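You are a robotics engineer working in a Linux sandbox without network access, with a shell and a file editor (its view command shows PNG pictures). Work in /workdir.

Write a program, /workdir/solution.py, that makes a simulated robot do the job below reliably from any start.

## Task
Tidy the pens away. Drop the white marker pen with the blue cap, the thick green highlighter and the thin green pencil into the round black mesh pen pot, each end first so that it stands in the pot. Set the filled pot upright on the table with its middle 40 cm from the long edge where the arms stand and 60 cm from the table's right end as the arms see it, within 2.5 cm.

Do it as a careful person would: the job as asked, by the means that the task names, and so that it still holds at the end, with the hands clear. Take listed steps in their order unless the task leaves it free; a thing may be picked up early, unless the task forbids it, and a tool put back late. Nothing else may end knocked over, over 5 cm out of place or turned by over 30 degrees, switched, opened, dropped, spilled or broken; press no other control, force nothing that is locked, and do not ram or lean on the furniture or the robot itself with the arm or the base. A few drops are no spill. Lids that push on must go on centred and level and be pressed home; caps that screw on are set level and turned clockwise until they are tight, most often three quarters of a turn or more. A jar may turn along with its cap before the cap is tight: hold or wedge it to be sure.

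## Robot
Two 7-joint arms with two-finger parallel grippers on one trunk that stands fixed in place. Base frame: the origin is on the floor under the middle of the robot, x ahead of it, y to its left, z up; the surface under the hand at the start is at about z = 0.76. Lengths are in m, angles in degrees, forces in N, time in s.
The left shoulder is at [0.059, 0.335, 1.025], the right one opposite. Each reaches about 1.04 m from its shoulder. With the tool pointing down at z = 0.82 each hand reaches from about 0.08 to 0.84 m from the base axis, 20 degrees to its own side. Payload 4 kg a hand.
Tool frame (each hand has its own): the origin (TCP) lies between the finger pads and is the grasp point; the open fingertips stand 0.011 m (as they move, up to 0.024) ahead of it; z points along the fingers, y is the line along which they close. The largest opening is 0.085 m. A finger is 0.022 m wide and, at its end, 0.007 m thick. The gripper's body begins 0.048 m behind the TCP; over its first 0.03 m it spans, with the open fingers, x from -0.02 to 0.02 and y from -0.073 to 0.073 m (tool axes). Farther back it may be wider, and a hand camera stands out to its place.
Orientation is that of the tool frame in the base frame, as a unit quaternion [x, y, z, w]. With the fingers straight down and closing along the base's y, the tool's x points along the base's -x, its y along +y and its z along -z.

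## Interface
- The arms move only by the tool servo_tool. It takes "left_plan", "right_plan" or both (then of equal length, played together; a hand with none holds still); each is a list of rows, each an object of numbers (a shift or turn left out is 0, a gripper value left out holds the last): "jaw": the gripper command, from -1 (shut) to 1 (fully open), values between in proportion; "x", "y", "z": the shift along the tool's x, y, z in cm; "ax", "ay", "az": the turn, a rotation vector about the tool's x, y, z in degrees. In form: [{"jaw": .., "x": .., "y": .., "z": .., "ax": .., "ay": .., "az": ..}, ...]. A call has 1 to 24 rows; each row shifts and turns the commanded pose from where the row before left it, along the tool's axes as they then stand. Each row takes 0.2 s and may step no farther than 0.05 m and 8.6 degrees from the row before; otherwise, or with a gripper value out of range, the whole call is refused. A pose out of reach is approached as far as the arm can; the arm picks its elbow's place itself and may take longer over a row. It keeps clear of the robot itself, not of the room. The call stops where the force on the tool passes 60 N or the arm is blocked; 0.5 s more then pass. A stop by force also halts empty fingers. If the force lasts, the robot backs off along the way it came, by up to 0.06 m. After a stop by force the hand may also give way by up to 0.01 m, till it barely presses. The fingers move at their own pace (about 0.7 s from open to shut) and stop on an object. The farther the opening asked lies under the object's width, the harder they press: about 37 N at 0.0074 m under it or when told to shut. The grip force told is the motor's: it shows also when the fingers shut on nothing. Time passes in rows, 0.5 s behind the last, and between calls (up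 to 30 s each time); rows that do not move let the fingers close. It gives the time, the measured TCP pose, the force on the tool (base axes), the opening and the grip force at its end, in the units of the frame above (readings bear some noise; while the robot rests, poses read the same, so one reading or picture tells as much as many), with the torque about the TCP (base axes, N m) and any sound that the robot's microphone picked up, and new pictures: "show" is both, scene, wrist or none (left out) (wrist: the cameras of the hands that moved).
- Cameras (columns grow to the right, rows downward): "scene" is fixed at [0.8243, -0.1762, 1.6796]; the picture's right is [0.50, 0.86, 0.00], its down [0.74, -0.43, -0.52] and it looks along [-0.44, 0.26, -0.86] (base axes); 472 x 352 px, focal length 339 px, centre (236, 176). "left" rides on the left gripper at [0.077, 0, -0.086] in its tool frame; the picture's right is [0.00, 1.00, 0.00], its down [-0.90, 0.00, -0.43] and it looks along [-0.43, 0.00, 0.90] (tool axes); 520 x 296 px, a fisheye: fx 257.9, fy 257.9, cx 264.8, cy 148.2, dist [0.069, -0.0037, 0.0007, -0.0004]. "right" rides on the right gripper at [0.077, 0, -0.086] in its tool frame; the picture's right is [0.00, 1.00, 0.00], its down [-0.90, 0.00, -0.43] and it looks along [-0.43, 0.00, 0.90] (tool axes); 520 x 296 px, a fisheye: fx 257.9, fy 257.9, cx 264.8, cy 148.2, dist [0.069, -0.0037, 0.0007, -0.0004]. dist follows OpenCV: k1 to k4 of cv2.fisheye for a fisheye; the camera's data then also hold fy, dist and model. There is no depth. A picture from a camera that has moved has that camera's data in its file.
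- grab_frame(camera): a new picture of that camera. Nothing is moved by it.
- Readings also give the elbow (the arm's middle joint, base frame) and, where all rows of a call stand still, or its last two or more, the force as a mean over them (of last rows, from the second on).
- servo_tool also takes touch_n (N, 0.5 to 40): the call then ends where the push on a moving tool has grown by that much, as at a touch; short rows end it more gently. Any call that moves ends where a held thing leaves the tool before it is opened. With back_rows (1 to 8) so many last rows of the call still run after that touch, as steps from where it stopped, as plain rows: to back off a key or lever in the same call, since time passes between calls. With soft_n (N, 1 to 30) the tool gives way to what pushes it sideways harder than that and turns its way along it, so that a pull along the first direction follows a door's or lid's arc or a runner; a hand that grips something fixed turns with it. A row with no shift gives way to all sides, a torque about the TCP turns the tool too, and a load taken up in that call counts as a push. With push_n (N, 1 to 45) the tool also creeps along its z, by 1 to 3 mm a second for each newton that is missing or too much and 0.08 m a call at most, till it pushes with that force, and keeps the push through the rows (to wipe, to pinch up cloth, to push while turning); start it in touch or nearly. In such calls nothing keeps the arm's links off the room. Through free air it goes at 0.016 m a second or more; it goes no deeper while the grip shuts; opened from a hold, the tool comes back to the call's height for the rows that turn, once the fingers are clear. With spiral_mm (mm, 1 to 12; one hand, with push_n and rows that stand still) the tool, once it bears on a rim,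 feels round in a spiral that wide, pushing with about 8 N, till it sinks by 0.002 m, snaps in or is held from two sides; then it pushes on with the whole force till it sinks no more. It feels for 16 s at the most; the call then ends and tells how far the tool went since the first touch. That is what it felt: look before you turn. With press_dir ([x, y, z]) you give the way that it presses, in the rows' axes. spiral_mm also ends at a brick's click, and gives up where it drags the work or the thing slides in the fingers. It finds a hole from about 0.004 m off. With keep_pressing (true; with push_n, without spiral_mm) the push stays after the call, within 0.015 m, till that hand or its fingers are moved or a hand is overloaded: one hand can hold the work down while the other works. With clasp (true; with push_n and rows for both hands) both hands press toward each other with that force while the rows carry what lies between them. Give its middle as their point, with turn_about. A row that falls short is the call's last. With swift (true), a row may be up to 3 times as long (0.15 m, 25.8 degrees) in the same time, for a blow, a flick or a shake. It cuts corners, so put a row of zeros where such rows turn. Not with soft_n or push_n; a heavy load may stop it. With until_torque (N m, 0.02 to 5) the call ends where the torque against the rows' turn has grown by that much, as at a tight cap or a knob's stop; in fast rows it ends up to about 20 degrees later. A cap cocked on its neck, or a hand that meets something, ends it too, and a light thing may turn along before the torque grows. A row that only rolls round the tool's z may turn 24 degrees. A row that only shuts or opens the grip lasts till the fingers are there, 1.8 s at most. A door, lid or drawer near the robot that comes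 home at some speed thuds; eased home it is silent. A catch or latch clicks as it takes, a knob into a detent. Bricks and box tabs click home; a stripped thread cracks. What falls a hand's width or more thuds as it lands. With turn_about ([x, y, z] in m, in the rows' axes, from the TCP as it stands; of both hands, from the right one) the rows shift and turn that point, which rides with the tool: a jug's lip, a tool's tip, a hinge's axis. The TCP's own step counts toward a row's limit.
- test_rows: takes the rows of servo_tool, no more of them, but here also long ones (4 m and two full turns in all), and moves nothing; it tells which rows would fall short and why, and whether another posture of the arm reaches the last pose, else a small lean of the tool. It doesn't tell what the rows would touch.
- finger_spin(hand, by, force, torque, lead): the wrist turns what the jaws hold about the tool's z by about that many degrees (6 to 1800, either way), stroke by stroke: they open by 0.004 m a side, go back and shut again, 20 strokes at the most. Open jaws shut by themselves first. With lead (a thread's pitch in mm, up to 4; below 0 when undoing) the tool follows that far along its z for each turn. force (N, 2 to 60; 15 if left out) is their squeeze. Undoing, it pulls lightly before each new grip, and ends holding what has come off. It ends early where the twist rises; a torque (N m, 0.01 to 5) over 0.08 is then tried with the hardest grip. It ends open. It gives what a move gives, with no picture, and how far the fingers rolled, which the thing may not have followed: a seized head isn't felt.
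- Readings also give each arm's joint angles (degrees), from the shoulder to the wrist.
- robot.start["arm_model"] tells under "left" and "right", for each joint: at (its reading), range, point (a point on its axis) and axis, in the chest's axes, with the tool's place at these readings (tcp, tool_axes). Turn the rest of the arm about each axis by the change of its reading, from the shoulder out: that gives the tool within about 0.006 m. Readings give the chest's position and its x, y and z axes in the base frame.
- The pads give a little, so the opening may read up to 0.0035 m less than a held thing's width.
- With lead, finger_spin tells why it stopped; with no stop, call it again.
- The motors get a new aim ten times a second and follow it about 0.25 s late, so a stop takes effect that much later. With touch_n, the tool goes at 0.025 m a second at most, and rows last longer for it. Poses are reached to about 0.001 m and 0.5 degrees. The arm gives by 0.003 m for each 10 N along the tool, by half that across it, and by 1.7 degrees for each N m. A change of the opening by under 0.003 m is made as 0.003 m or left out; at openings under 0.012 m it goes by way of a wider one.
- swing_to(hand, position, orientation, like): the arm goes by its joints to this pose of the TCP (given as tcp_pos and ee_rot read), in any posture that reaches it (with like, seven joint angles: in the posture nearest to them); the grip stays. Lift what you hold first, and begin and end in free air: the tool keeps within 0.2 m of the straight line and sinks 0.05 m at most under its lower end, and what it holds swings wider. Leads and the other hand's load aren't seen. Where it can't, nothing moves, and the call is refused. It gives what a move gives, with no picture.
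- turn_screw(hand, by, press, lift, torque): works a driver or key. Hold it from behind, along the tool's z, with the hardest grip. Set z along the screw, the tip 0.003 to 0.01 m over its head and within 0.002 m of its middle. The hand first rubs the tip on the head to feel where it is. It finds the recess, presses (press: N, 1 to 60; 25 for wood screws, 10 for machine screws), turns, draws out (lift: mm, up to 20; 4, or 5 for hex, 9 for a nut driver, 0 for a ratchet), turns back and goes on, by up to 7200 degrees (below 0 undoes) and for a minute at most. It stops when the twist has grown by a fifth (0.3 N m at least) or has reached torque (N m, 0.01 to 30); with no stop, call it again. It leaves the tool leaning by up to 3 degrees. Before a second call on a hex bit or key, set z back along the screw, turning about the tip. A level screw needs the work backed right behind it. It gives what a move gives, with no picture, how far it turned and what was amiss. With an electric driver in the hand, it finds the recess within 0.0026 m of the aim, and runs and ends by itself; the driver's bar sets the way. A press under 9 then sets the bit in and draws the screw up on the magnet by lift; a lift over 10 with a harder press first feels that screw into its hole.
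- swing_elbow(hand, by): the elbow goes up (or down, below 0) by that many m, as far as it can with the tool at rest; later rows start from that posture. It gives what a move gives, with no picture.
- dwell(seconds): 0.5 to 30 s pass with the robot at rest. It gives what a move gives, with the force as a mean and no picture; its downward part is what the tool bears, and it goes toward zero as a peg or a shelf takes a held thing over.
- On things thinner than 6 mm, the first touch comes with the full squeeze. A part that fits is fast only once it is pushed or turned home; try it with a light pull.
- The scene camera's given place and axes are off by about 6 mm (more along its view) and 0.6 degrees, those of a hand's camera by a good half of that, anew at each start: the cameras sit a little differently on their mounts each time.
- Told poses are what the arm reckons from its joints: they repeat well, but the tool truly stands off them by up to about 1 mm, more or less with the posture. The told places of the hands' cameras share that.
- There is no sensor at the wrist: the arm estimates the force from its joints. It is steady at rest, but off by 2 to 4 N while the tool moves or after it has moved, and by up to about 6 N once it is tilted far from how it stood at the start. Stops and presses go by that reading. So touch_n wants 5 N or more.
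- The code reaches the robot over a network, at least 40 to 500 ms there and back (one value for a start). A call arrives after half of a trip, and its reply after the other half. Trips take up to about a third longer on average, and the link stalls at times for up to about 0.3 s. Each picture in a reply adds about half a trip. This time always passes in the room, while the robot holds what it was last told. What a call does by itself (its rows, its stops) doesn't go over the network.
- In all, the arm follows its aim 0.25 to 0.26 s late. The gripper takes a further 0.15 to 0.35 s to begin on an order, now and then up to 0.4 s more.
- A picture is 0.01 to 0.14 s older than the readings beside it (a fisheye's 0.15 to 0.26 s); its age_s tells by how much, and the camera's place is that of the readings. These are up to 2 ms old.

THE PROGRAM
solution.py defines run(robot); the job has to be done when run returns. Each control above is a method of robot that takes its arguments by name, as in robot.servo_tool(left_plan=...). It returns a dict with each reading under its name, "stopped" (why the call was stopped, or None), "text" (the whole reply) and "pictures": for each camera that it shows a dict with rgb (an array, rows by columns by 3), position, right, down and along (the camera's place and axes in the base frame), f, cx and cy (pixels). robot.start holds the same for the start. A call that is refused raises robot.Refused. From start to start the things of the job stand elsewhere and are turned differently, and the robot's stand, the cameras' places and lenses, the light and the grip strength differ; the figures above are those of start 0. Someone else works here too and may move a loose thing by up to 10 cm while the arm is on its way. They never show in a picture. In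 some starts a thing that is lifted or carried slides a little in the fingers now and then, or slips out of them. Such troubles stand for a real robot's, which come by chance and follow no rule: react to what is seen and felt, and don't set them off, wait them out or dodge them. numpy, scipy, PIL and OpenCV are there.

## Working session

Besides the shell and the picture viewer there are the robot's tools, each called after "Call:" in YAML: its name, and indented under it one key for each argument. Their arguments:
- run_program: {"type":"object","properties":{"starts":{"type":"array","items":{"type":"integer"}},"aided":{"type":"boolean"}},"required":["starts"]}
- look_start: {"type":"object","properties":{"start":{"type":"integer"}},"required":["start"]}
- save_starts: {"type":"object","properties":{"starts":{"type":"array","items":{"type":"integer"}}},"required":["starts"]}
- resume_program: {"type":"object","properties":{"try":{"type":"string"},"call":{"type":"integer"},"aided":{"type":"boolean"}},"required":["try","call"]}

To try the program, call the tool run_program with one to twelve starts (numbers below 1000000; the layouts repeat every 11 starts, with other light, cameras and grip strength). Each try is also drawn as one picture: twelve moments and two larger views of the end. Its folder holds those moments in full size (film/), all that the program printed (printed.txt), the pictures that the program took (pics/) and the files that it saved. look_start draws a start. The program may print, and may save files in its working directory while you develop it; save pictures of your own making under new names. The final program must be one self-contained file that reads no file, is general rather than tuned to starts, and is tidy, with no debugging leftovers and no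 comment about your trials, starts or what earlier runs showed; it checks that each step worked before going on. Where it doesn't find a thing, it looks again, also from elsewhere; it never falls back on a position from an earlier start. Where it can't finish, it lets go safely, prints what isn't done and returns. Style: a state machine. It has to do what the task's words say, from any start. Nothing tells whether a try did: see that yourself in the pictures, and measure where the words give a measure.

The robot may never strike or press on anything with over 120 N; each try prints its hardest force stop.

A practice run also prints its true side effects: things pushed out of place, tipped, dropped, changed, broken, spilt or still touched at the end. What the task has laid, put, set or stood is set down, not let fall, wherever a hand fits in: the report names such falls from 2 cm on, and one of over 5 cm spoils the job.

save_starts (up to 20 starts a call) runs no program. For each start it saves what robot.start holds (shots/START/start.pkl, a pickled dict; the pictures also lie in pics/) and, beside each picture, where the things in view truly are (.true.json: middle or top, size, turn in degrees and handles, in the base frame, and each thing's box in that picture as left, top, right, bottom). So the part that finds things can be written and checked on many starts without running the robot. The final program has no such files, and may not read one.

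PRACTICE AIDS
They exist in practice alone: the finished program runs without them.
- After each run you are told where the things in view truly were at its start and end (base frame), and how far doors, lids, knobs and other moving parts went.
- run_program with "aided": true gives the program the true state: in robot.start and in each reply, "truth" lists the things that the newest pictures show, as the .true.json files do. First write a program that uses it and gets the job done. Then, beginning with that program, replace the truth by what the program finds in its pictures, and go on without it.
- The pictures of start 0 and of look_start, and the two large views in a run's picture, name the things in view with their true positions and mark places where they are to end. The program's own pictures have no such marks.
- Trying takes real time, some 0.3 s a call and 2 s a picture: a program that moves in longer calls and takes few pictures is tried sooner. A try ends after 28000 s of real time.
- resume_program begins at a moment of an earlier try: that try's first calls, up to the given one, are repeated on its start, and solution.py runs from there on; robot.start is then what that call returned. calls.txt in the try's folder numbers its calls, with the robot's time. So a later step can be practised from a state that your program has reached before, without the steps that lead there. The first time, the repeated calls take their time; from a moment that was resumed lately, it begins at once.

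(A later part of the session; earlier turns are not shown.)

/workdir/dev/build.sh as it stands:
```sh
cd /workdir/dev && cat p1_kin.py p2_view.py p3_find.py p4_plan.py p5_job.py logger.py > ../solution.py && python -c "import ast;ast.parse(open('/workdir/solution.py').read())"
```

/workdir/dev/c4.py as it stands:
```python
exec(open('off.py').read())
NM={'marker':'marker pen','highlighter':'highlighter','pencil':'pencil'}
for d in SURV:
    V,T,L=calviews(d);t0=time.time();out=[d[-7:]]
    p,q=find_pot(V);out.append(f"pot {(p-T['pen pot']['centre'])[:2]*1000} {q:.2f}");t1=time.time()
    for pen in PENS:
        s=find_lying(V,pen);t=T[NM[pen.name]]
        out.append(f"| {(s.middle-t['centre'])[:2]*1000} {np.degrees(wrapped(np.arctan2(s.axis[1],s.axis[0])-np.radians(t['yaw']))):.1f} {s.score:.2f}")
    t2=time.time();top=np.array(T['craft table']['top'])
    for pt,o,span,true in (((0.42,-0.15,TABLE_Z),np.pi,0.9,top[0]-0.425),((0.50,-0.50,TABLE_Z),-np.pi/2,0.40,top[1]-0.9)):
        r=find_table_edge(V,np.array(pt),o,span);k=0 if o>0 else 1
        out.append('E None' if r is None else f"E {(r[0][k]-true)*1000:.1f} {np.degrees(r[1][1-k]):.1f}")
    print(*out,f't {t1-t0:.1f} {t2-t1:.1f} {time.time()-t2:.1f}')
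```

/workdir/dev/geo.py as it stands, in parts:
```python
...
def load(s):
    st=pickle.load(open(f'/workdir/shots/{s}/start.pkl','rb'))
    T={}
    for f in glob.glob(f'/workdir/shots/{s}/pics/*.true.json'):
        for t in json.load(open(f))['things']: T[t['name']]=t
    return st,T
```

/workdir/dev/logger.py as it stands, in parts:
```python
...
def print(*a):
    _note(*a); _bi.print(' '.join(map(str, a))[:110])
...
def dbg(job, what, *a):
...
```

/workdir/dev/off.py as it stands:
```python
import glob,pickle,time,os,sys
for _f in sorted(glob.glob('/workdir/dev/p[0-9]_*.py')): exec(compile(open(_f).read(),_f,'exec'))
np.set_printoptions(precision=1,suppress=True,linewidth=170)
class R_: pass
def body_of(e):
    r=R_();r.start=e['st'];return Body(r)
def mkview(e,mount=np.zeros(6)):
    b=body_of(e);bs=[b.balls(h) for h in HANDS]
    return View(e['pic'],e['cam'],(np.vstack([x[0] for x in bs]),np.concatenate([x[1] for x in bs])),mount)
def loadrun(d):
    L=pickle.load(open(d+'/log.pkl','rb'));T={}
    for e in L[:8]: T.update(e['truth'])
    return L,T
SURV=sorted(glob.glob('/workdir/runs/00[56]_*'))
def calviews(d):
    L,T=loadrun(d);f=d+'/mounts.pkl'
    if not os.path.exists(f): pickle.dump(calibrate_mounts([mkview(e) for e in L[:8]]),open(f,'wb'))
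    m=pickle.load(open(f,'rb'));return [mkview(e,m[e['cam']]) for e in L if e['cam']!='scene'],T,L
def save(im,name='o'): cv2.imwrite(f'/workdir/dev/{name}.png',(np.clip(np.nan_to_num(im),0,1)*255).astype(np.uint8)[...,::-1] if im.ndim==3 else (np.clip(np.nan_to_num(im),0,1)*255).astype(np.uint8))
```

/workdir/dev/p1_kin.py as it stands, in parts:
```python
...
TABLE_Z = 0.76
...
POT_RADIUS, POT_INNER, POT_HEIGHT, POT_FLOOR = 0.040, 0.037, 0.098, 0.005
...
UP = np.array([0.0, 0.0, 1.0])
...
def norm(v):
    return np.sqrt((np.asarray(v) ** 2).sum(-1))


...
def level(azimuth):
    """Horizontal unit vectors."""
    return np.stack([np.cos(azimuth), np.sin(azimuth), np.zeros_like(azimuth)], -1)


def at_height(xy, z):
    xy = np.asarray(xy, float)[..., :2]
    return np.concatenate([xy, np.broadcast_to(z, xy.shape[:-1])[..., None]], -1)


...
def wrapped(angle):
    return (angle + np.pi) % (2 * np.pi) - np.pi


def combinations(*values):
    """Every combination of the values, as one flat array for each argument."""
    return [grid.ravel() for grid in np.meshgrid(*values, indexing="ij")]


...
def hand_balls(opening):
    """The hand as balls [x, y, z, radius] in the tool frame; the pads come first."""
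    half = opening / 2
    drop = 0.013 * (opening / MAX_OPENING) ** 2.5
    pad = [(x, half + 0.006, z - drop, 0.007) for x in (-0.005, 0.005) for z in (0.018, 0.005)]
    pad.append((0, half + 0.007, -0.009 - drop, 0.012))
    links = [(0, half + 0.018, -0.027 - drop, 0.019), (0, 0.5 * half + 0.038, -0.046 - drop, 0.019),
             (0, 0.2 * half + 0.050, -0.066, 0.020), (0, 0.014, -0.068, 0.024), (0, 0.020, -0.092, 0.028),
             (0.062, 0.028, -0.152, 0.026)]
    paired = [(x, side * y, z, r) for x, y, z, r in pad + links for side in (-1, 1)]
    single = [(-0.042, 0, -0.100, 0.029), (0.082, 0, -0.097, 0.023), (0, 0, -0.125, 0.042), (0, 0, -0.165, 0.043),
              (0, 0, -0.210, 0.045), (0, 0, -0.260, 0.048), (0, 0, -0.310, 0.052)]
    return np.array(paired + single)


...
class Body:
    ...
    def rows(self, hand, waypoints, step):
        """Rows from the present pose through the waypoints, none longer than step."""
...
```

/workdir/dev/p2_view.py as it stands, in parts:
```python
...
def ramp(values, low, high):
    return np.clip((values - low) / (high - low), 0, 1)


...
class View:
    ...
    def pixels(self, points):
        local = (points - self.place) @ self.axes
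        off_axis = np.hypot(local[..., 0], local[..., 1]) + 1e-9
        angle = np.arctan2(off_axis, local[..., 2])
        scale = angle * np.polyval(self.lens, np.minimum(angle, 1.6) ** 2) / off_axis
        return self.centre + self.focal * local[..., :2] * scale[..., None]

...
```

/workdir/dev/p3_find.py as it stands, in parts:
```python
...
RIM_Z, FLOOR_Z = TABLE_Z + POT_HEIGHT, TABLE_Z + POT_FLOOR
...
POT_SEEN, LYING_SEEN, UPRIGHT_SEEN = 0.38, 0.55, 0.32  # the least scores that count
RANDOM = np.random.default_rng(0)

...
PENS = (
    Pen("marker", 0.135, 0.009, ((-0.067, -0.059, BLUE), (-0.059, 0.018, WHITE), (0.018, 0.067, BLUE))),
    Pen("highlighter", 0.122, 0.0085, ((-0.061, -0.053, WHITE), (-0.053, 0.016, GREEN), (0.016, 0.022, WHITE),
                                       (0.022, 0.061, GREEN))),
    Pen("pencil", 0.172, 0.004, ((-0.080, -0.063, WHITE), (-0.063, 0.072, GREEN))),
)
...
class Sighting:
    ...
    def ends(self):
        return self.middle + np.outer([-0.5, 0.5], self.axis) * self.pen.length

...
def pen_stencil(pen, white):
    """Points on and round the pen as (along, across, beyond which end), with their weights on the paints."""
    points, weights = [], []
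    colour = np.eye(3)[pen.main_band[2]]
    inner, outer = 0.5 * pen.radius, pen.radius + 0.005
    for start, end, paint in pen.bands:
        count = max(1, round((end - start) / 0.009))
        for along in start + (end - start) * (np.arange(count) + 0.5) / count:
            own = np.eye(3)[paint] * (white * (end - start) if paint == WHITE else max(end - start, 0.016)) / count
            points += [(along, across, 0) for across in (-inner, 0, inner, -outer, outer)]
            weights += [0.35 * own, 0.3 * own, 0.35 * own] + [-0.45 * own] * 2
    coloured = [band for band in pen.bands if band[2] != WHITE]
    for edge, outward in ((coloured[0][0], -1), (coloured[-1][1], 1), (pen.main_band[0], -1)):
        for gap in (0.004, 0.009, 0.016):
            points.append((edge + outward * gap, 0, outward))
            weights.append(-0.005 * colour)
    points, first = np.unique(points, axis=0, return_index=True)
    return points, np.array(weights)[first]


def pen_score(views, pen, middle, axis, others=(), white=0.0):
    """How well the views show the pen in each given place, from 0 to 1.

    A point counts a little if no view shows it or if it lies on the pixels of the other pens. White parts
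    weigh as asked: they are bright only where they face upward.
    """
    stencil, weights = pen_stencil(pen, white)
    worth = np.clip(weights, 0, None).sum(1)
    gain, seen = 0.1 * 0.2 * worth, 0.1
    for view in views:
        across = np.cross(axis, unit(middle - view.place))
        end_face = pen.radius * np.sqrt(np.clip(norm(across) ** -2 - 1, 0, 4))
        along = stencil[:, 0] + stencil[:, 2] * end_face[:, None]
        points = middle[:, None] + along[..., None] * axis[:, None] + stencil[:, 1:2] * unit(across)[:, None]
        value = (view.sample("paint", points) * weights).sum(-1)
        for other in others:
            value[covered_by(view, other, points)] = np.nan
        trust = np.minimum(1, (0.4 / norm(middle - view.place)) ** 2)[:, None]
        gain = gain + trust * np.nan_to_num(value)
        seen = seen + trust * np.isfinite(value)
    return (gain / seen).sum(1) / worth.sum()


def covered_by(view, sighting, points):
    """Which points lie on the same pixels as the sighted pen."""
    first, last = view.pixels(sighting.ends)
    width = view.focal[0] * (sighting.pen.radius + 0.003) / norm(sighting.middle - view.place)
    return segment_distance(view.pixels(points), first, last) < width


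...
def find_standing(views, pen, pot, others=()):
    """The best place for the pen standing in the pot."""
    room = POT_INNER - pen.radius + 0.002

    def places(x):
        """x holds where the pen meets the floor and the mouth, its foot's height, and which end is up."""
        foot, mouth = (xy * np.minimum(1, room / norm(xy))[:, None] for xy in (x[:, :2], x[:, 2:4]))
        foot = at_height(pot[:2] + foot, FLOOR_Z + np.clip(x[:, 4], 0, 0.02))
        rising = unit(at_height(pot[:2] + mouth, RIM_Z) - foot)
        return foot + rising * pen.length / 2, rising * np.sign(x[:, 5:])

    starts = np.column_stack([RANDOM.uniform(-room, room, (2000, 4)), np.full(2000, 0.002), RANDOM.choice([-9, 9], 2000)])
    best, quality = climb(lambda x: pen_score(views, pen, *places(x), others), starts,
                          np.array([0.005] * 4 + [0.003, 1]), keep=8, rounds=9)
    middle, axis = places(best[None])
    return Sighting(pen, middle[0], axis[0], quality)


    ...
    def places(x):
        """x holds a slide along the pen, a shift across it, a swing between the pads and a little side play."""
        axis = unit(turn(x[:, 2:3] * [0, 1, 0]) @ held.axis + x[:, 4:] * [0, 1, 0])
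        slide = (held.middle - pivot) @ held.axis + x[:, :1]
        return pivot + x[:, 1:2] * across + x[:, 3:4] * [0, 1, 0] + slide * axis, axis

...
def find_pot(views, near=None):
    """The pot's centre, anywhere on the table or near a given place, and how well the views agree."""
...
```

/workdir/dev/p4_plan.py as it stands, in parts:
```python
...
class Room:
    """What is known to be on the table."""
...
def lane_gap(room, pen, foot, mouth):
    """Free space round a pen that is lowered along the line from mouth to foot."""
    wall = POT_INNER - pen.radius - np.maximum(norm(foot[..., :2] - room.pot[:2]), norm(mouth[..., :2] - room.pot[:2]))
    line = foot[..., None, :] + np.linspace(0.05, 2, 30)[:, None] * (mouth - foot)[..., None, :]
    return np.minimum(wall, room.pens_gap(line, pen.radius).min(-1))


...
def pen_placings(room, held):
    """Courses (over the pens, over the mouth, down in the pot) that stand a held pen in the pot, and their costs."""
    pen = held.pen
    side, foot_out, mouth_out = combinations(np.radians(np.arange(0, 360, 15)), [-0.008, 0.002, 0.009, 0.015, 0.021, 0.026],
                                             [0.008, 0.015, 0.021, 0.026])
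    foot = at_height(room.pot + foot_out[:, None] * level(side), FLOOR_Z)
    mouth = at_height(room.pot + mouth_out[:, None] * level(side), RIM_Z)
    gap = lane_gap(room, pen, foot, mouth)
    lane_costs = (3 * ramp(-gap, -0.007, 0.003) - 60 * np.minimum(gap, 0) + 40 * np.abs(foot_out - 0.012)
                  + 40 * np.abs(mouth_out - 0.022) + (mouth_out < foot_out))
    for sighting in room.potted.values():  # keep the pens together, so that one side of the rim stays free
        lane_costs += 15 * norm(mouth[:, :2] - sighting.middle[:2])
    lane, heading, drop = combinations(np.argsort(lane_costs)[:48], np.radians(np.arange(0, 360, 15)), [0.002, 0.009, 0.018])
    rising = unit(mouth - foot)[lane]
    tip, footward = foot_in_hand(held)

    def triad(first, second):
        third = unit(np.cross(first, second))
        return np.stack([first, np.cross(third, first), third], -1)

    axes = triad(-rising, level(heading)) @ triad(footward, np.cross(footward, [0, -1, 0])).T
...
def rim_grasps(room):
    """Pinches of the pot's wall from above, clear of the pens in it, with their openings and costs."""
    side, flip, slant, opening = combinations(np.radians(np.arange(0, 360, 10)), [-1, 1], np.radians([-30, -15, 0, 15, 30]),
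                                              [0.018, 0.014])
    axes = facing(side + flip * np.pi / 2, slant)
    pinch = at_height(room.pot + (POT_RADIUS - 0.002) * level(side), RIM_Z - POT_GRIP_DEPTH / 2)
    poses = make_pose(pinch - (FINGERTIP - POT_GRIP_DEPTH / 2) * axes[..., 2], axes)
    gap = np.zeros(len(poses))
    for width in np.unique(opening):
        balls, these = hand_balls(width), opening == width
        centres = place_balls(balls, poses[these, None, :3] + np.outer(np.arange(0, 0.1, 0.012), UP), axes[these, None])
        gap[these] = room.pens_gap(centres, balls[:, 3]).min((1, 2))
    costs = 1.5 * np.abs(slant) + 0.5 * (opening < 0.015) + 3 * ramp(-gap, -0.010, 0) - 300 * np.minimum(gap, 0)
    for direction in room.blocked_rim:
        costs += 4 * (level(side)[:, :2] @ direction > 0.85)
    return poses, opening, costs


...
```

View /workdir/dev/o.png

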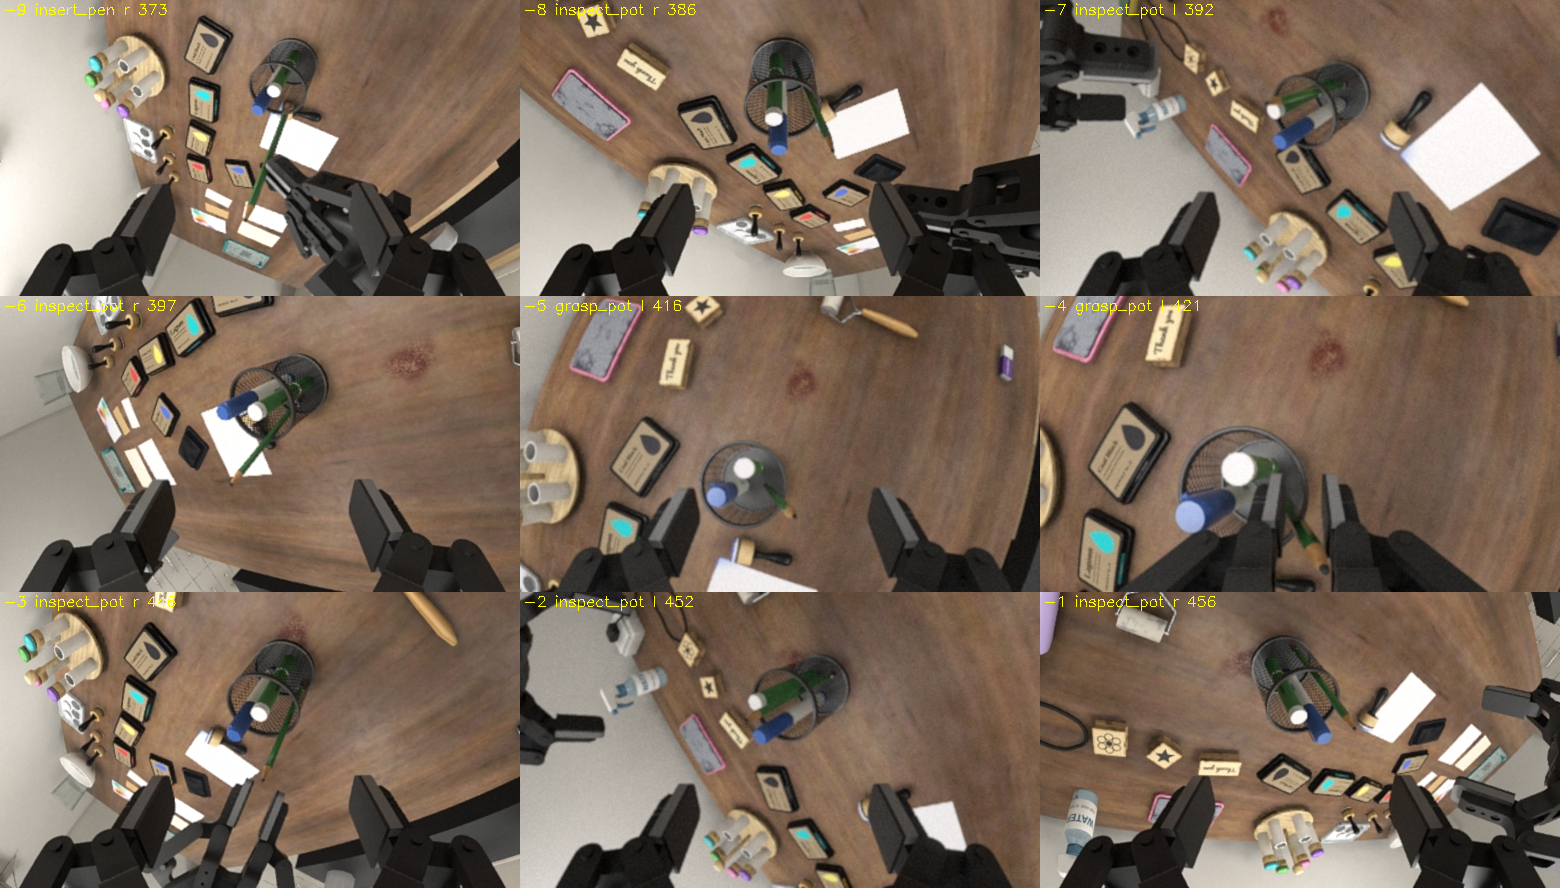

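```bash
cd /workdir/dev && cat > t6.py <<'EOF'
exec(open('off.py').read())
np.set_printoptions(precision=3)
TN = {'marker': 'marker pen', 'highlighter': 'highlighter', 'pencil': 'pencil'}
d=sys.argv[1];views,T,L=calviews(d);rows=[]
for g in eval(sys.argv[2]):
    vs=[views[i] for i in g];pot,_=find_pot(vs);found=[]
    for pen in PENS:
        s=find_standing(vs,pen,pot,found);found.append(s)
        print(pen.name,round(s.score,2),s.middle,s.axis,[L[i]['truth'].get(TN[pen.name],{}).get('centre') for i in g], L[g[-1]]['truth'].get(TN[pen.name],{}).get('tilt'))
    ims=[]
    for i in g:
        v=views[i];K=4;im=cv2.resize(np.array(L[i]['pic']['rgb']),None,fx=K,fy=K,interpolation=cv2.INTER_CUBIC)
        for s,c in zip(found,((0,255,255),(255,255,0),(255,0,0))):
            p=((v.pixels(np.linspace(*s.ends,12))+0.5)*K).astype(np.int32);cv2.polylines(im,[p],False,c,1);cv2.circle(im,tuple(map(int,p[-1])),5,c,1)
        c=((v.pixels(pot+0.08*UP))*K).astype(int);im=cv2.copyMakeBorder(im,260,260,260,260,0);ims.append(im[c[1]:c[1]+520,c[0]:c[0]+520])
    rows.append(np.hstack(ims))
save(np.vstack(rows)/255)
EOF
python - <<'EOF'
import pickle
L=pickle.load(open('/workdir/runs/010_start2/log.pkl','rb'));print([i for i,e in enumerate(L) if 'inspect' in e['tag']])
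EOF
python t6.py ../runs/010_start2 "[[35,36,37],[40,41,42]]"
```

```text
[15, 16, 17, 25, 26, 27, 35, 36, 37, 40, 41, 42]
marker 0.82 [ 0.653 -0.085  0.832] [ 0.03  -0.123  0.992] [[0.653, -0.09, 0.831], [0.653, -0.09, 0.831], [0.653, -0.09, 0.831]] 90
highlighter 0.72 [ 0.622 -0.1    0.826] [ 0.036  0.018 -0.999] [[0.622, -0.1, 0.825], [0.622, -0.1, 0.825], [0.622, -0.1, 0.825]] 90
pencil 0.59 [ 0.613 -0.078  0.842] [ 0.029 -0.474 -0.88 ] [[0.627, -0.083, 0.834], [0.627, -0.083, 0.834], [0.627, -0.083, 0.834]] 126
marker 0.68 [ 0.685 -0.16   0.83 ] [ 0.055 -0.313  0.948] [[0.687, -0.163, 0.831], [0.687, -0.163, 0.831], [0.687, -0.163, 0.831]] 85
highlighter 0.65 [ 0.653 -0.15   0.826] [-0.043  0.012 -0.999] [[0.654, -0.151, 0.825], [0.654, -0.151, 0.825], [0.654, -0.151, 0.825]] 90
pencil 0.54 [ 0.66  -0.137  0.835] [ 0.317 -0.492 -0.811] [[0.66, -0.137, 0.835], [0.66, -0.137, 0.835], [0.66, -0.137, 0.835]] 126
```

View /workdir/dev/o.png

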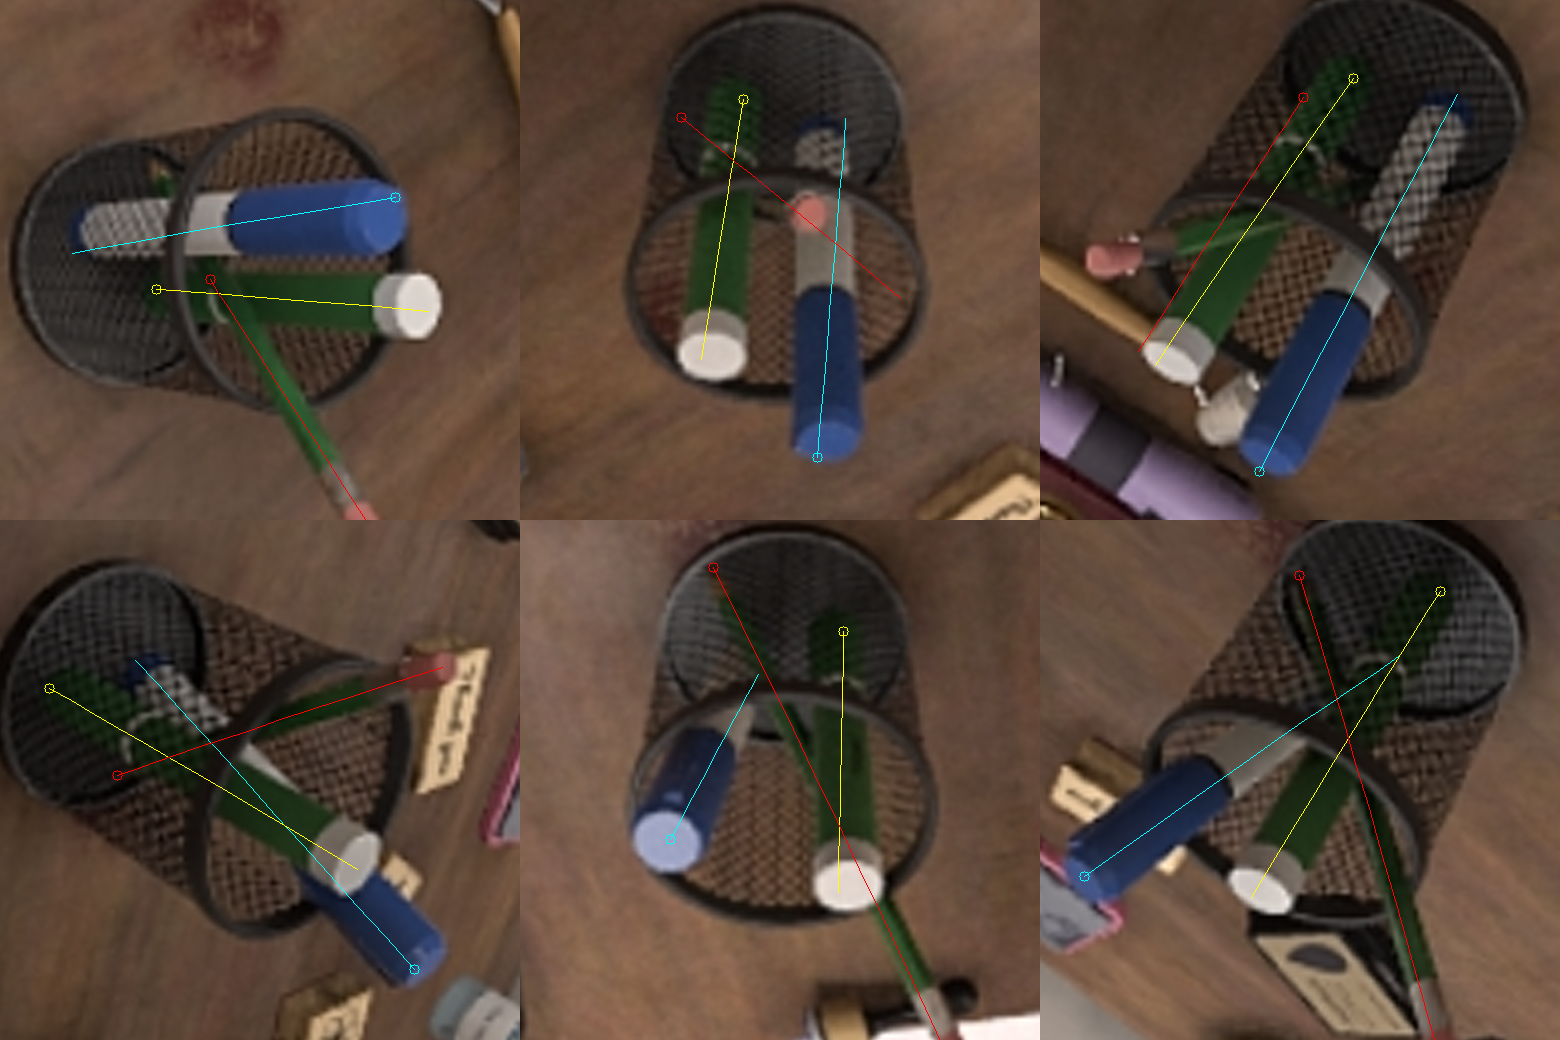

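```bash
cd /workdir/dev && python - <<'EOF'
p='/workdir/dev/p3_find.py';s=open(p).read()
s=s.replace('''        for other in others:
            value[covered_by(view, other, points)] = np.nan
        trust = np.minimum(1, (0.4 / norm(middle - view.place)) ** 2)[:, None]
''','''        trust = np.minimum(1, (0.4 / norm(middle - view.place)) ** 2)[:, None]
        for other in others:
            covered = covered_by(view, other, points)
            value, trust = np.where(covered, UNSEEN * worth, value), np.where(covered, np.minimum(trust, HID), trust)
''').replace("gain, seen = 0.1 * 0.2 * worth, 0.1","gain, seen = 0.1 * UNSEEN * worth, 0.1").replace("RANDOM = np","UNSEEN, HID, NST = 0.2, 0.5, 6000\nRANDOM = np")
s=s.replace('''    starts = np.column_stack([RANDOM.uniform(-room, room, (2000, 4)), np.full(2000, 0.002), RANDOM.choice([-9, 9], 2000)])
''','''    starts = np.column_stack([RANDOM.uniform(-1.2 * room, 1.2 * room, (NST, 4)), np.zeros(NST), RANDOM.choice([-9, 9], NST)])
''')
s=s.replace("FLOOR_Z + np.clip(x[:, 4], 0, 0.02))","FLOOR_Z + np.clip(x[:, 4], 0, FH))").replace("UNSEEN, HID,","FH=0.02\nUNSEEN, HID,")
open(p,'w').write(s)
EOF
cat > t7.py <<'EOF'
exec(open('off.py').read())
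TN = {'marker': 'marker pen', 'highlighter': 'highlighter', 'pencil': 'pencil'}
cases=[]
for d in sorted(glob.glob(sys.argv[1])):
    views,T,L=calviews(d);groups=[]
    for i,e in enumerate(L):
        if e['tag'].startswith('inspect'):
            if groups and groups[-1][-1]==i-1: groups[-1].append(i)
            else: groups.append([i])
    for g in groups:
        tr={}
        for i in g: tr.update(L[i]['truth'])
        vs=[views[i] for i in g[:3]];cases.append((d[-10:],g[0],vs,find_pot(vs,at_height(tr['pen pot']['centre'],TABLE_Z))[0],tr))
for cfg in sys.argv[2:]:
    exec(cfg);res={p.name:[] for p in PENS};out={p.name:[] for p in PENS};t0=time.time();bad=[]
    for d,i,vs,pot,tr in cases:
        found=[]
        for pen in PENS:
            s=find_standing(vs,pen,pot,found);t=tr.get(TN[pen.name])
            if t is not None and t['centre'][2]>0.8:
                found.append(s);e=1000*norm(s.middle-t['centre']);res[pen.name].append((s.score,e))
                if e>9 or s.score<0.4: bad.append('%s/%d %s %.2f %.0f'%(d,i,pen.name[:4],s.score,e))
            else: out[pen.name].append(s.score)
    print(cfg,'%.1fs/case'%((time.time()-t0)/len(cases)))
    for k,v in res.items():
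        v=np.array(v);print('   %s n%d score min %.2f med %.2f | err med %.1f max %.0f | absent max %.2f'%(k,len(v),v[:,0].min(),np.median(v[:,0]),np.median(v[:,1]),v[:,1].max(),max(out[k]+[0])))
    print('   ',bad)
EOF
export OMP_NUM_THREADS=1; python t7.py '../runs/010*' "HID=0.01" "HID=0.5" > /tmp/a.txt & python t7.py '../runs/010*' "HID=1.0" "HID=0.5;FH=0.004" > /tmp/b.txt; wait; cat /tmp/a.txt /tmp/b.txt
```

```text
HID=0.01 1.2s/case
   marker n17 score min 0.56 med 0.70 | err med 4.2 max 10 | absent max 0.00
   highlighter n13 score min 0.63 med 0.74 | err med 1.9 max 5 | absent max 0.25
   pencil n8 score min 0.48 med 0.65 | err med 2.2 max 28 | absent max 0.21
    ['010_start2/35 penc 0.60 19', '010_start2/40 penc 0.57 28', '010_start5/49 mark 0.66 10']
HID=0.5 1.3s/case
   marker n17 score min 0.56 med 0.70 | err med 4.1 max 10 | absent max 0.00
   highlighter n13 score min 0.55 med 0.66 | err med 1.9 max 4 | absent max 0.22
   pencil n8 score min 0.42 med 0.58 | err med 1.9 max 21 | absent max 0.20
    ['010_start2/35 penc 0.42 21', '010_start5/49 mark 0.67 10']
HID=1.0 1.2s/case
   marker n17 score min 0.56 med 0.70 | err med 4.2 max 10 | absent max 0.00
   highlighter n13 score min 0.52 med 0.60 | err med 2.0 max 5 | absent max 0.21
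   pencil n8 score min 0.35 med 0.54 | err med 4.2 max 20 | absent max 0.20
    ['010_start2/35 penc 0.35 20', '010_start5/49 mark 0.66 10', '010_start5/49 penc 0.39 6']
HID=0.5;FH=0.004 1.3s/case
   marker n17 score min 0.56 med 0.70 | err med 4.1 max 8 | absent max 0.00
   highlighter n13 score min 0.55 med 0.66 | err med 1.9 max 4 | absent max 0.22
   pencil n8 score min 0.41 med 0.58 | err med 2.0 max 19 | absent max 0.20
    ['010_start2/35 penc 0.41 19']
```

```bash
cd /workdir/dev && python - <<'EOF'
p='/workdir/dev/p3_find.py';s=open(p).read()
s=s.replace('''        trust = np.minimum(1, (0.4 / norm(middle - view.place)) ** 2)[:, None]
        for other in others:
            covered = covered_by(view, other, points)
            value, trust = np.where(covered, UNSEEN * worth, value), np.where(covered, np.minimum(trust, HID), trust)
''','''        trust = (np.minimum(1, (0.4 / norm(middle - view.place)) ** 2) * ramp(norm(across), S0, S1))[:, None]
        for other in others:
            covered = covered_by(view, other, points)
            value, trust = np.where(covered, UNSEEN * worth, value), np.where(covered, np.minimum(trust, HID), trust)
''').replace("FH=0.02","FH=0.008;S0=0;S1=0.6;WH=0;MG=0.003").replace("*places(x), others), starts","*places(x), others, WH), starts").replace("sighting.pen.radius + 0.003)","sighting.pen.radius + MG)")
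open(p,'w').write(s)
EOF
export OMP_NUM_THREADS=1; python t7.py '../runs/010*' "S0=0" "WH=0.4" "WH=0;MG=0.0015" > /tmp/a.txt & python t7.py '../runs/010*' "S0=0.2" "S0=0.2;HID=0.25"  "S0=0.2;HID=0.5;NST=12000"> /tmp/b.txt; wait; cat /tmp/a.txt /tmp/b.txt
```

```text
S0=0 1.3s/case
   marker n17 score min 0.56 med 0.71 | err med 4.2 max 10 | absent max 0.00
   highlighter n13 score min 0.56 med 0.65 | err med 2.2 max 4 | absent max 0.22
   pencil n8 score min 0.41 med 0.59 | err med 2.6 max 9 | absent max 0.20
    ['010_start5/49 mark 0.66 10', '010_start5/54 penc 0.54 9']
WH=0.4 1.3s/case
   marker n17 score min 0.43 med 0.55 | err med 4.3 max 10 | absent max 0.00
   highlighter n13 score min 0.57 med 0.64 | err med 1.6 max 4 | absent max 0.21
   pencil n8 score min 0.40 med 0.56 | err med 1.7 max 5 | absent max 0.20
    ['010_start5/49 mark 0.46 10']
WH=0;MG=0.0015 1.3s/case
   marker n17 score min 0.56 med 0.71 | err med 4.4 max 11 | absent max 0.00
   highlighter n13 score min 0.57 med 0.66 | err med 1.9 max 4 | absent max 0.22
   pencil n8 score min 0.40 med 0.60 | err med 2.5 max 7 | absent max 0.20
    ['010_start5/49 mark 0.66 11']
S0=0.2 1.3s/case
   marker n17 score min 0.55 med 0.71 | err med 4.2 max 10 | absent max 0.00
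   highlighter n13 score min 0.56 med 0.65 | err med 2.2 max 4 | absent max 0.22
   pencil n8 score min 0.43 med 0.60 | err med 3.4 max 9 | absent max 0.20
    ['010_start5/49 mark 0.66 10', '010_start5/54 penc 0.54 9']
S0=0.2;HID=0.25 1.2s/case
   marker n17 score min 0.55 med 0.71 | err med 4.3 max 10 | absent max 0.00
   highlighter n13 score min 0.58 med 0.69 | err med 2.3 max 4 | absent max 0.23
   pencil n8 score min 0.47 med 0.62 | err med 1.8 max 6 | absent max 0.20
    ['010_start5/49 mark 0.67 10']
S0=0.2;HID=0.5;NST=12000 2.2s/case
   marker n17 score min 0.55 med 0.71 | err med 4.3 max 10 | absent max 0.00
   highlighter n13 score min 0.55 med 0.65 | err med 1.9 max 4 | absent max 0.22
   pencil n8 score min 0.44 med 0.59 | err med 5.4 max 13 | absent max 0.20
    ['010_start2/35 penc 0.44 13', '010_start5/49 mark 0.67 10']
```

```bash
cd /workdir/dev && python - <<'EOF'
p='/workdir/dev/p3_find.py';s=open(p).read()
s=s.replace("inner, outer = 0.5 * pen.radius, pen.radius + 0.005","inner, outer = pen.radius - IN, pen.radius + OUT").replace("S0=0;","IN=0.002;OUT=0.005;S0=0.2;").replace("0.2, 0.5, 6000","0.2, 0.3, 6000")
open(p,'w').write(s)
EOF
export OMP_NUM_THREADS=1; python t7.py '../runs/010*' "IN=0.002;OUT=0.0035" "IN=0.002;OUT=0.0025"  > /tmp/a.txt & python t7.py '../runs/010*' "IN=0.002;OUT=0.005" "IN=0.003;OUT=0.003"  > /tmp/b.txt; wait; cat /tmp/a.txt /tmp/b.txt
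```

```text
IN=0.002;OUT=0.0035 1.3s/case
   marker n17 score min 0.46 med 0.62 | err med 2.9 max 8 | absent max 0.00
   highlighter n13 score min 0.49 med 0.59 | err med 1.5 max 4 | absent max 0.21
   pencil n8 score min 0.46 med 0.61 | err med 4.3 max 11 | absent max 0.20
    ['010_start2/35 penc 0.46 11', '010_start5/54 penc 0.57 9']
IN=0.002;OUT=0.0025 1.3s/case
   marker n17 score min 0.45 med 0.61 | err med 3.5 max 6 | absent max 0.00
   highlighter n13 score min 0.47 med 0.58 | err med 1.3 max 3 | absent max 0.21
   pencil n8 score min 0.45 med 0.58 | err med 2.8 max 11 | absent max 0.20
    ['010_start2/35 penc 0.46 11']
IN=0.002;OUT=0.005 1.2s/case
   marker n17 score min 0.45 med 0.62 | err med 3.7 max 7 | absent max 0.00
   highlighter n13 score min 0.49 med 0.59 | err med 1.4 max 3 | absent max 0.21
   pencil n8 score min 0.46 med 0.62 | err med 2.4 max 9 | absent max 0.20
    ['010_start5/54 penc 0.56 9']
IN=0.003;OUT=0.003 1.3s/case
   marker n17 score min 0.51 med 0.67 | err med 3.9 max 8 | absent max 0.00
   highlighter n13 score min 0.55 med 0.65 | err med 1.3 max 4 | absent max 0.22
   pencil n8 score min 0.49 med 0.67 | err med 1.8 max 3 | absent max 0.20
    []
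```

```bash
cd /workdir/dev && python - <<'EOF'
p='/workdir/dev/p3_find.py';s=open(p).read()
a=s.index("FH=0.008");b=s.index("RANDOM = np")
s=s[:a]+"UNSEEN = 0.2  # the score of what can't be seen\n"+s[b:]
s=s.replace("pen.radius - IN, pen.radius + OUT","pen.radius - 0.003, pen.radius + 0.0035").replace("S0, S1","0.2, 0.6").replace("trust, HID","trust, 0.3").replace(", others, WH)",", others)").replace("+ MG)","+ 0.003)").replace("0, FH)","0, 0.008)")
s=s.replace('''    starts = np.column_stack([RANDOM.uniform(-1.2 * room, 1.2 * room, (NST, 4)), np.zeros(NST), RANDOM.choice([-9, 9], NST)])
''','''    count = 6000
    starts = np.column_stack([RANDOM.uniform(-1.2, 1.2, (count, 4)) * room, np.zeros(count), RANDOM.choice([-9, 9], count)])
''')
open(p,'w').write(s)
p='/workdir/dev/p1_kin.py';s=open(p).read()
a=s.index("    links = [(0, half + 0.018");b=s.index("    paired = ")
s=s[:a]+'''    links = [(x, y, z - drop, 0.012) for x in (-0.005, 0.005) for y, z in ((half + 0.020, -0.025), (0.55 * half + 0.037, -0.046))]
    links += [(0, 0.5 * half + 0.013, -0.045 - drop, 0.019), (0, 0.2 * half + 0.049, -0.066, 0.018),
              (0, 0.014, -0.068, 0.024), (0, 0.020, -0.092, 0.028), (0.062, 0.028, -0.152, 0.026)]
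'''+s[b:]
open(p,'w').write(s)
p='/workdir/dev/p4_plan.py';s=open(p).read()
a=s.index("    side, foot_out, mouth_out = ");b=s.index("    lane, heading, drop")
s=s[:a]+'''    snug = POT_INNER - pen.radius - 0.007
    side, foot_in, mouth_in = combinations(np.radians(np.arange(0, 360, 15)), [0, 0.005, 0.012, 0.02, 0.03], [-0.003, 0, 0.006, 0.014])
    foot = at_height(room.pot + (snug - foot_in[:, None]) * level(side), FLOOR_Z)
    mouth = at_height(room.pot + (snug - mouth_in[:, None]) * level(side), RIM_Z)
    gap = lane_gap(room, pen, foot, mouth)
    lane_costs = (3 * ramp(-gap, -0.006, 0.003) - 60 * np.minimum(gap, 0) + 60 * foot_in + 60 * np.abs(mouth_in)
                  + (mouth_in > foot_in))
    if room.potted:  # keep the pens together, so that one side of the rim stays free for the fingers
        crowd = np.mean([sighting.middle for sighting in room.potted.values()], 0) - room.pot
        lane_costs += 1.2 * np.abs(wrapped(side - np.arctan2(crowd[1], crowd[0])))
'''+s[b:]
s=s.replace('''        balls, these = hand_balls(width), opening == width
''','''        between_pads = [(0, 0, z, 0.016) for z in (0.015, -0.005, -0.025)]
        balls, these = np.vstack([hand_balls(width), between_pads]), opening == width
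''')
open(p,'w').write(s)
EOF
python c4.py | cut -c1-110; cat > t8.py <<'EOF'
exec(open('off.py').read())
for d in sorted(glob.glob(sys.argv[1])):
    views,T,L=calviews(d)
    i=[i for i,e in enumerate(L) if e['tag'].startswith('grasp_pot')][0]
    vs=views[i-3:i];room=Room();room.pot=find_pot(vs)[0]
    for pen in PENS: room.potted[pen]=find_standing(vs,pen,room.pot,room.potted.values())
    P,o,c=rim_grasps(room);k=np.argsort(c)[:3]
    print(d[-10:],[np.round(1000*(s.ends[s.ends[:,2].argmax()]-room.pot)[:2]) for s in room.potted.values()],c[k],[np.round(1000*(P[j,:3]-room.pot)[:2]) for j in k])
ims=[]
for j in (1,10,12,13,i+1,i-1):
    im=np.array(L[j]['pic']['rgb'])/255;im[np.isnan(views[j].maps['light'])]+=[0.3,0,0];ims.append(im)
save(np.vstack([np.hstack(ims[:3]),np.hstack(ims[3:])]))
EOF
python t8.py '../runs/010*'
```

```text
start14 pot [-0.6 -0.6] 0.60 | [-0.9 -1.4] -0.7 0.87 | [0.4 0.2] -0.6 0.89 | [0.1 1.3] 0.4 0.92 E -0.1 0.0 E 1
_start3 pot [0.1 0. ] 0.61 | [ 0.1 -0.9] -0.5 0.88 | [1.1 0.2] -0.9 0.90 | [0.8 0.9] 0.4 0.93 E 1.2 0.0 E 1.6 
_start0 pot [ 0.  -0.2] 0.69 | [-1.4  0.7] -0.3 0.85 | [ 1.7 -1.2] 0.1 0.91 | [-0.2 -0.5] 0.2 0.87 E 0.0 0.0 E
_start1 pot [1.1 1.3] 0.64 | [2.2 1.2] 0.0 0.91 | [ 0.4 -0.2] 0.3 0.93 | [ 1.2 -0.8] 0.9 0.92 E 2.3 0.0 E 1.5 
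start10 pot [0.5 0.6] 0.69 | [1.1 0.3] -0.3 0.87 | [ 0.4 -1.5] -0.2 0.88 | [-1.2 -0. ] 0.0 0.84 E 1.0 0.0 E 0.
_start2 pot [ 0.2 -0.5] 0.69 | [-3.3  0.4] -0.6 0.92 | [ 0.4 -0.4] -0.0 0.88 | [-0.2  2.2] -0.3 0.95 E -0.0 0.
_start4 pot [-0.6 -0.7] 0.65 | [-2.  -1.4] -0.1 0.85 | [0.  0.7] -0.5 0.90 | [ 0.1 -0.7] 0.1 0.91 E -0.3 0.0 E
_start5 pot [ 0.  -0.2] 0.70 | [ 0.9 -1.3] -0.1 0.91 | [ 2.5 -2.5] -0.0 0.87 | [ 1.1 -0.3] -0.7 0.90 E 1.7 0.0
_start6 pot [ 0.4 -0.2] 0.67 | [-0.4 -2.1] -0.3 0.91 | [ 1.9 -1.7] -0.4 0.88 | [ 1.6 -0.5] -0.4 0.89 E 1.1 0.0
_start7 pot [-1.   0.3] 0.64 | [-1.6  1.3] -0.6 0.88 | [-0.4 -1. ] -0.6 0.91 | [-1.6  2.1] -0.9 0.84 E -3.3 0.
_start8 pot [0.8 0.7] 0.71 | [-1.4 -1.5] 0.1 0.91 | [-0.   0.6] 0.8 0.87 | [1.2 0.4] -0.0 0.87 E 1.4 0.0 E 2.0
_start9 pot [-0.9 -0.9] 0.72 | [-0.4 -1. ] 0.1 0.92 | [-0.9 -0.4] 0.4 0.91 | [-0.6 -0.2] 0.4 0.92 E -0.3 0.0 E
010_start2 [array([16.,  1.]), array([-17.,  -7.]), array([-45.,  48.])] [4.2 4.2 4.3] [array([ 3., 38.]), array([ 3., 38.]), array([10., 37.])]
010_start3 [array([-24.,  24.]), array([19., 12.]), array([  3., -54.])] [1.1 1.3 1.5] [array([-29., -24.]), array([-24., -29.]), array([-29., -24.])]
010_start4 [array([15., 39.]), array([20., -5.]), array([-41.,  19.])] [1.9 1.9 1.9] [array([-33., -19.]), array([-36., -13.]), array([-29., -24.])]
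010_start5 [array([10., 10.]), array([  0., -17.]), array([-45.,  -3.])] [5.1 5.1 5.1] [array([-10.,  37.]), array([-10.,  37.]), array([-3., 38.])]
```

View /workdir/dev/o.png

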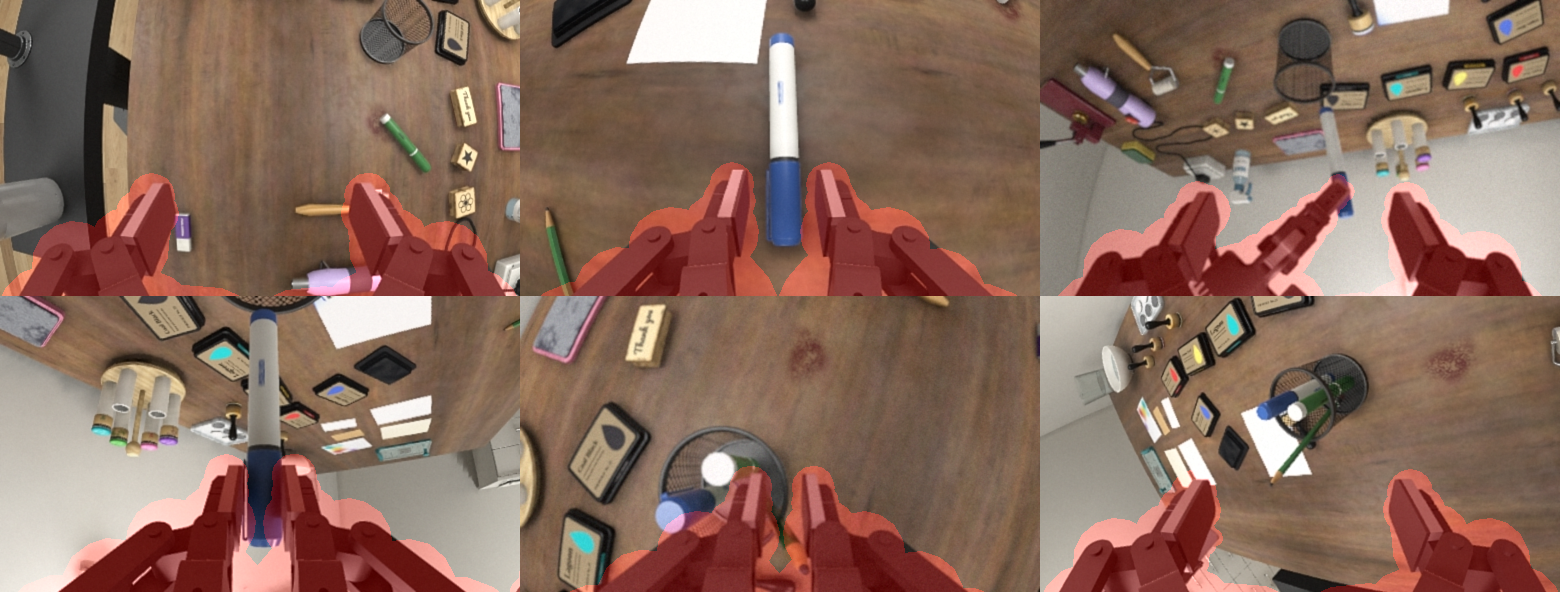

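```bash
cd /workdir/dev && sed -i 's/(POT_RADIUS - 0.002) \* level(side)/(POT_RADIUS - 0.0025) * level(side)/' p4_plan.py && bash build.sh; cat > sm.py <<'EOF'
import sys,glob,re
for d in sorted(glob.glob('/workdir/runs/'+sys.argv[1]+'*')):
    t=open(d+'/dbg.txt').read().splitlines();print('##',d.split('/')[-1],t[-2].split()[0] if t else '')
    def vals(k,f): return [f(l) for l in t if l.strip().startswith(k+' ')]
    def mn(k):
        v=[float(re.search(r' (\d\.\d\d) ',l).group(1)) for l in t if l.strip().startswith(k+' ')];return min(v) if v else None
    print('  min scores pot',mn('pot'),'lying',mn('lying'),'held',mn('held'),'standing',mn('standing'),'| grips',vals('grip',lambda l:l.split()[1]),'| rim',vals('rim',lambda l:' '.join(l.split()[1:])),'| set',vals('set',lambda l:l.split()[1]))
    print('  opts',vals('options',lambda l:min([float(x.split(':')[1]) for x in l.split()[1:]]+[99])),'slip',vals('slip',lambda l:max(abs(float(x)) for x in re.findall(r'-?\d+\.\d*',l))),'ins',vals('inserted',lambda l:re.findall(r'-?\d+\.\d*',l)[-1]),'down',vals('down',lambda l:re.findall(r'-?\d+\.\d*',l)[-1]))
    last=''
    for l in t:
        if ' == ' in l: last=l
        elif not l.startswith('  ') and not l.startswith('Done'): print('  !',last.split()[0],last.split()[-1],'|',l[:130])
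EOF
```

```text
(no output)
```

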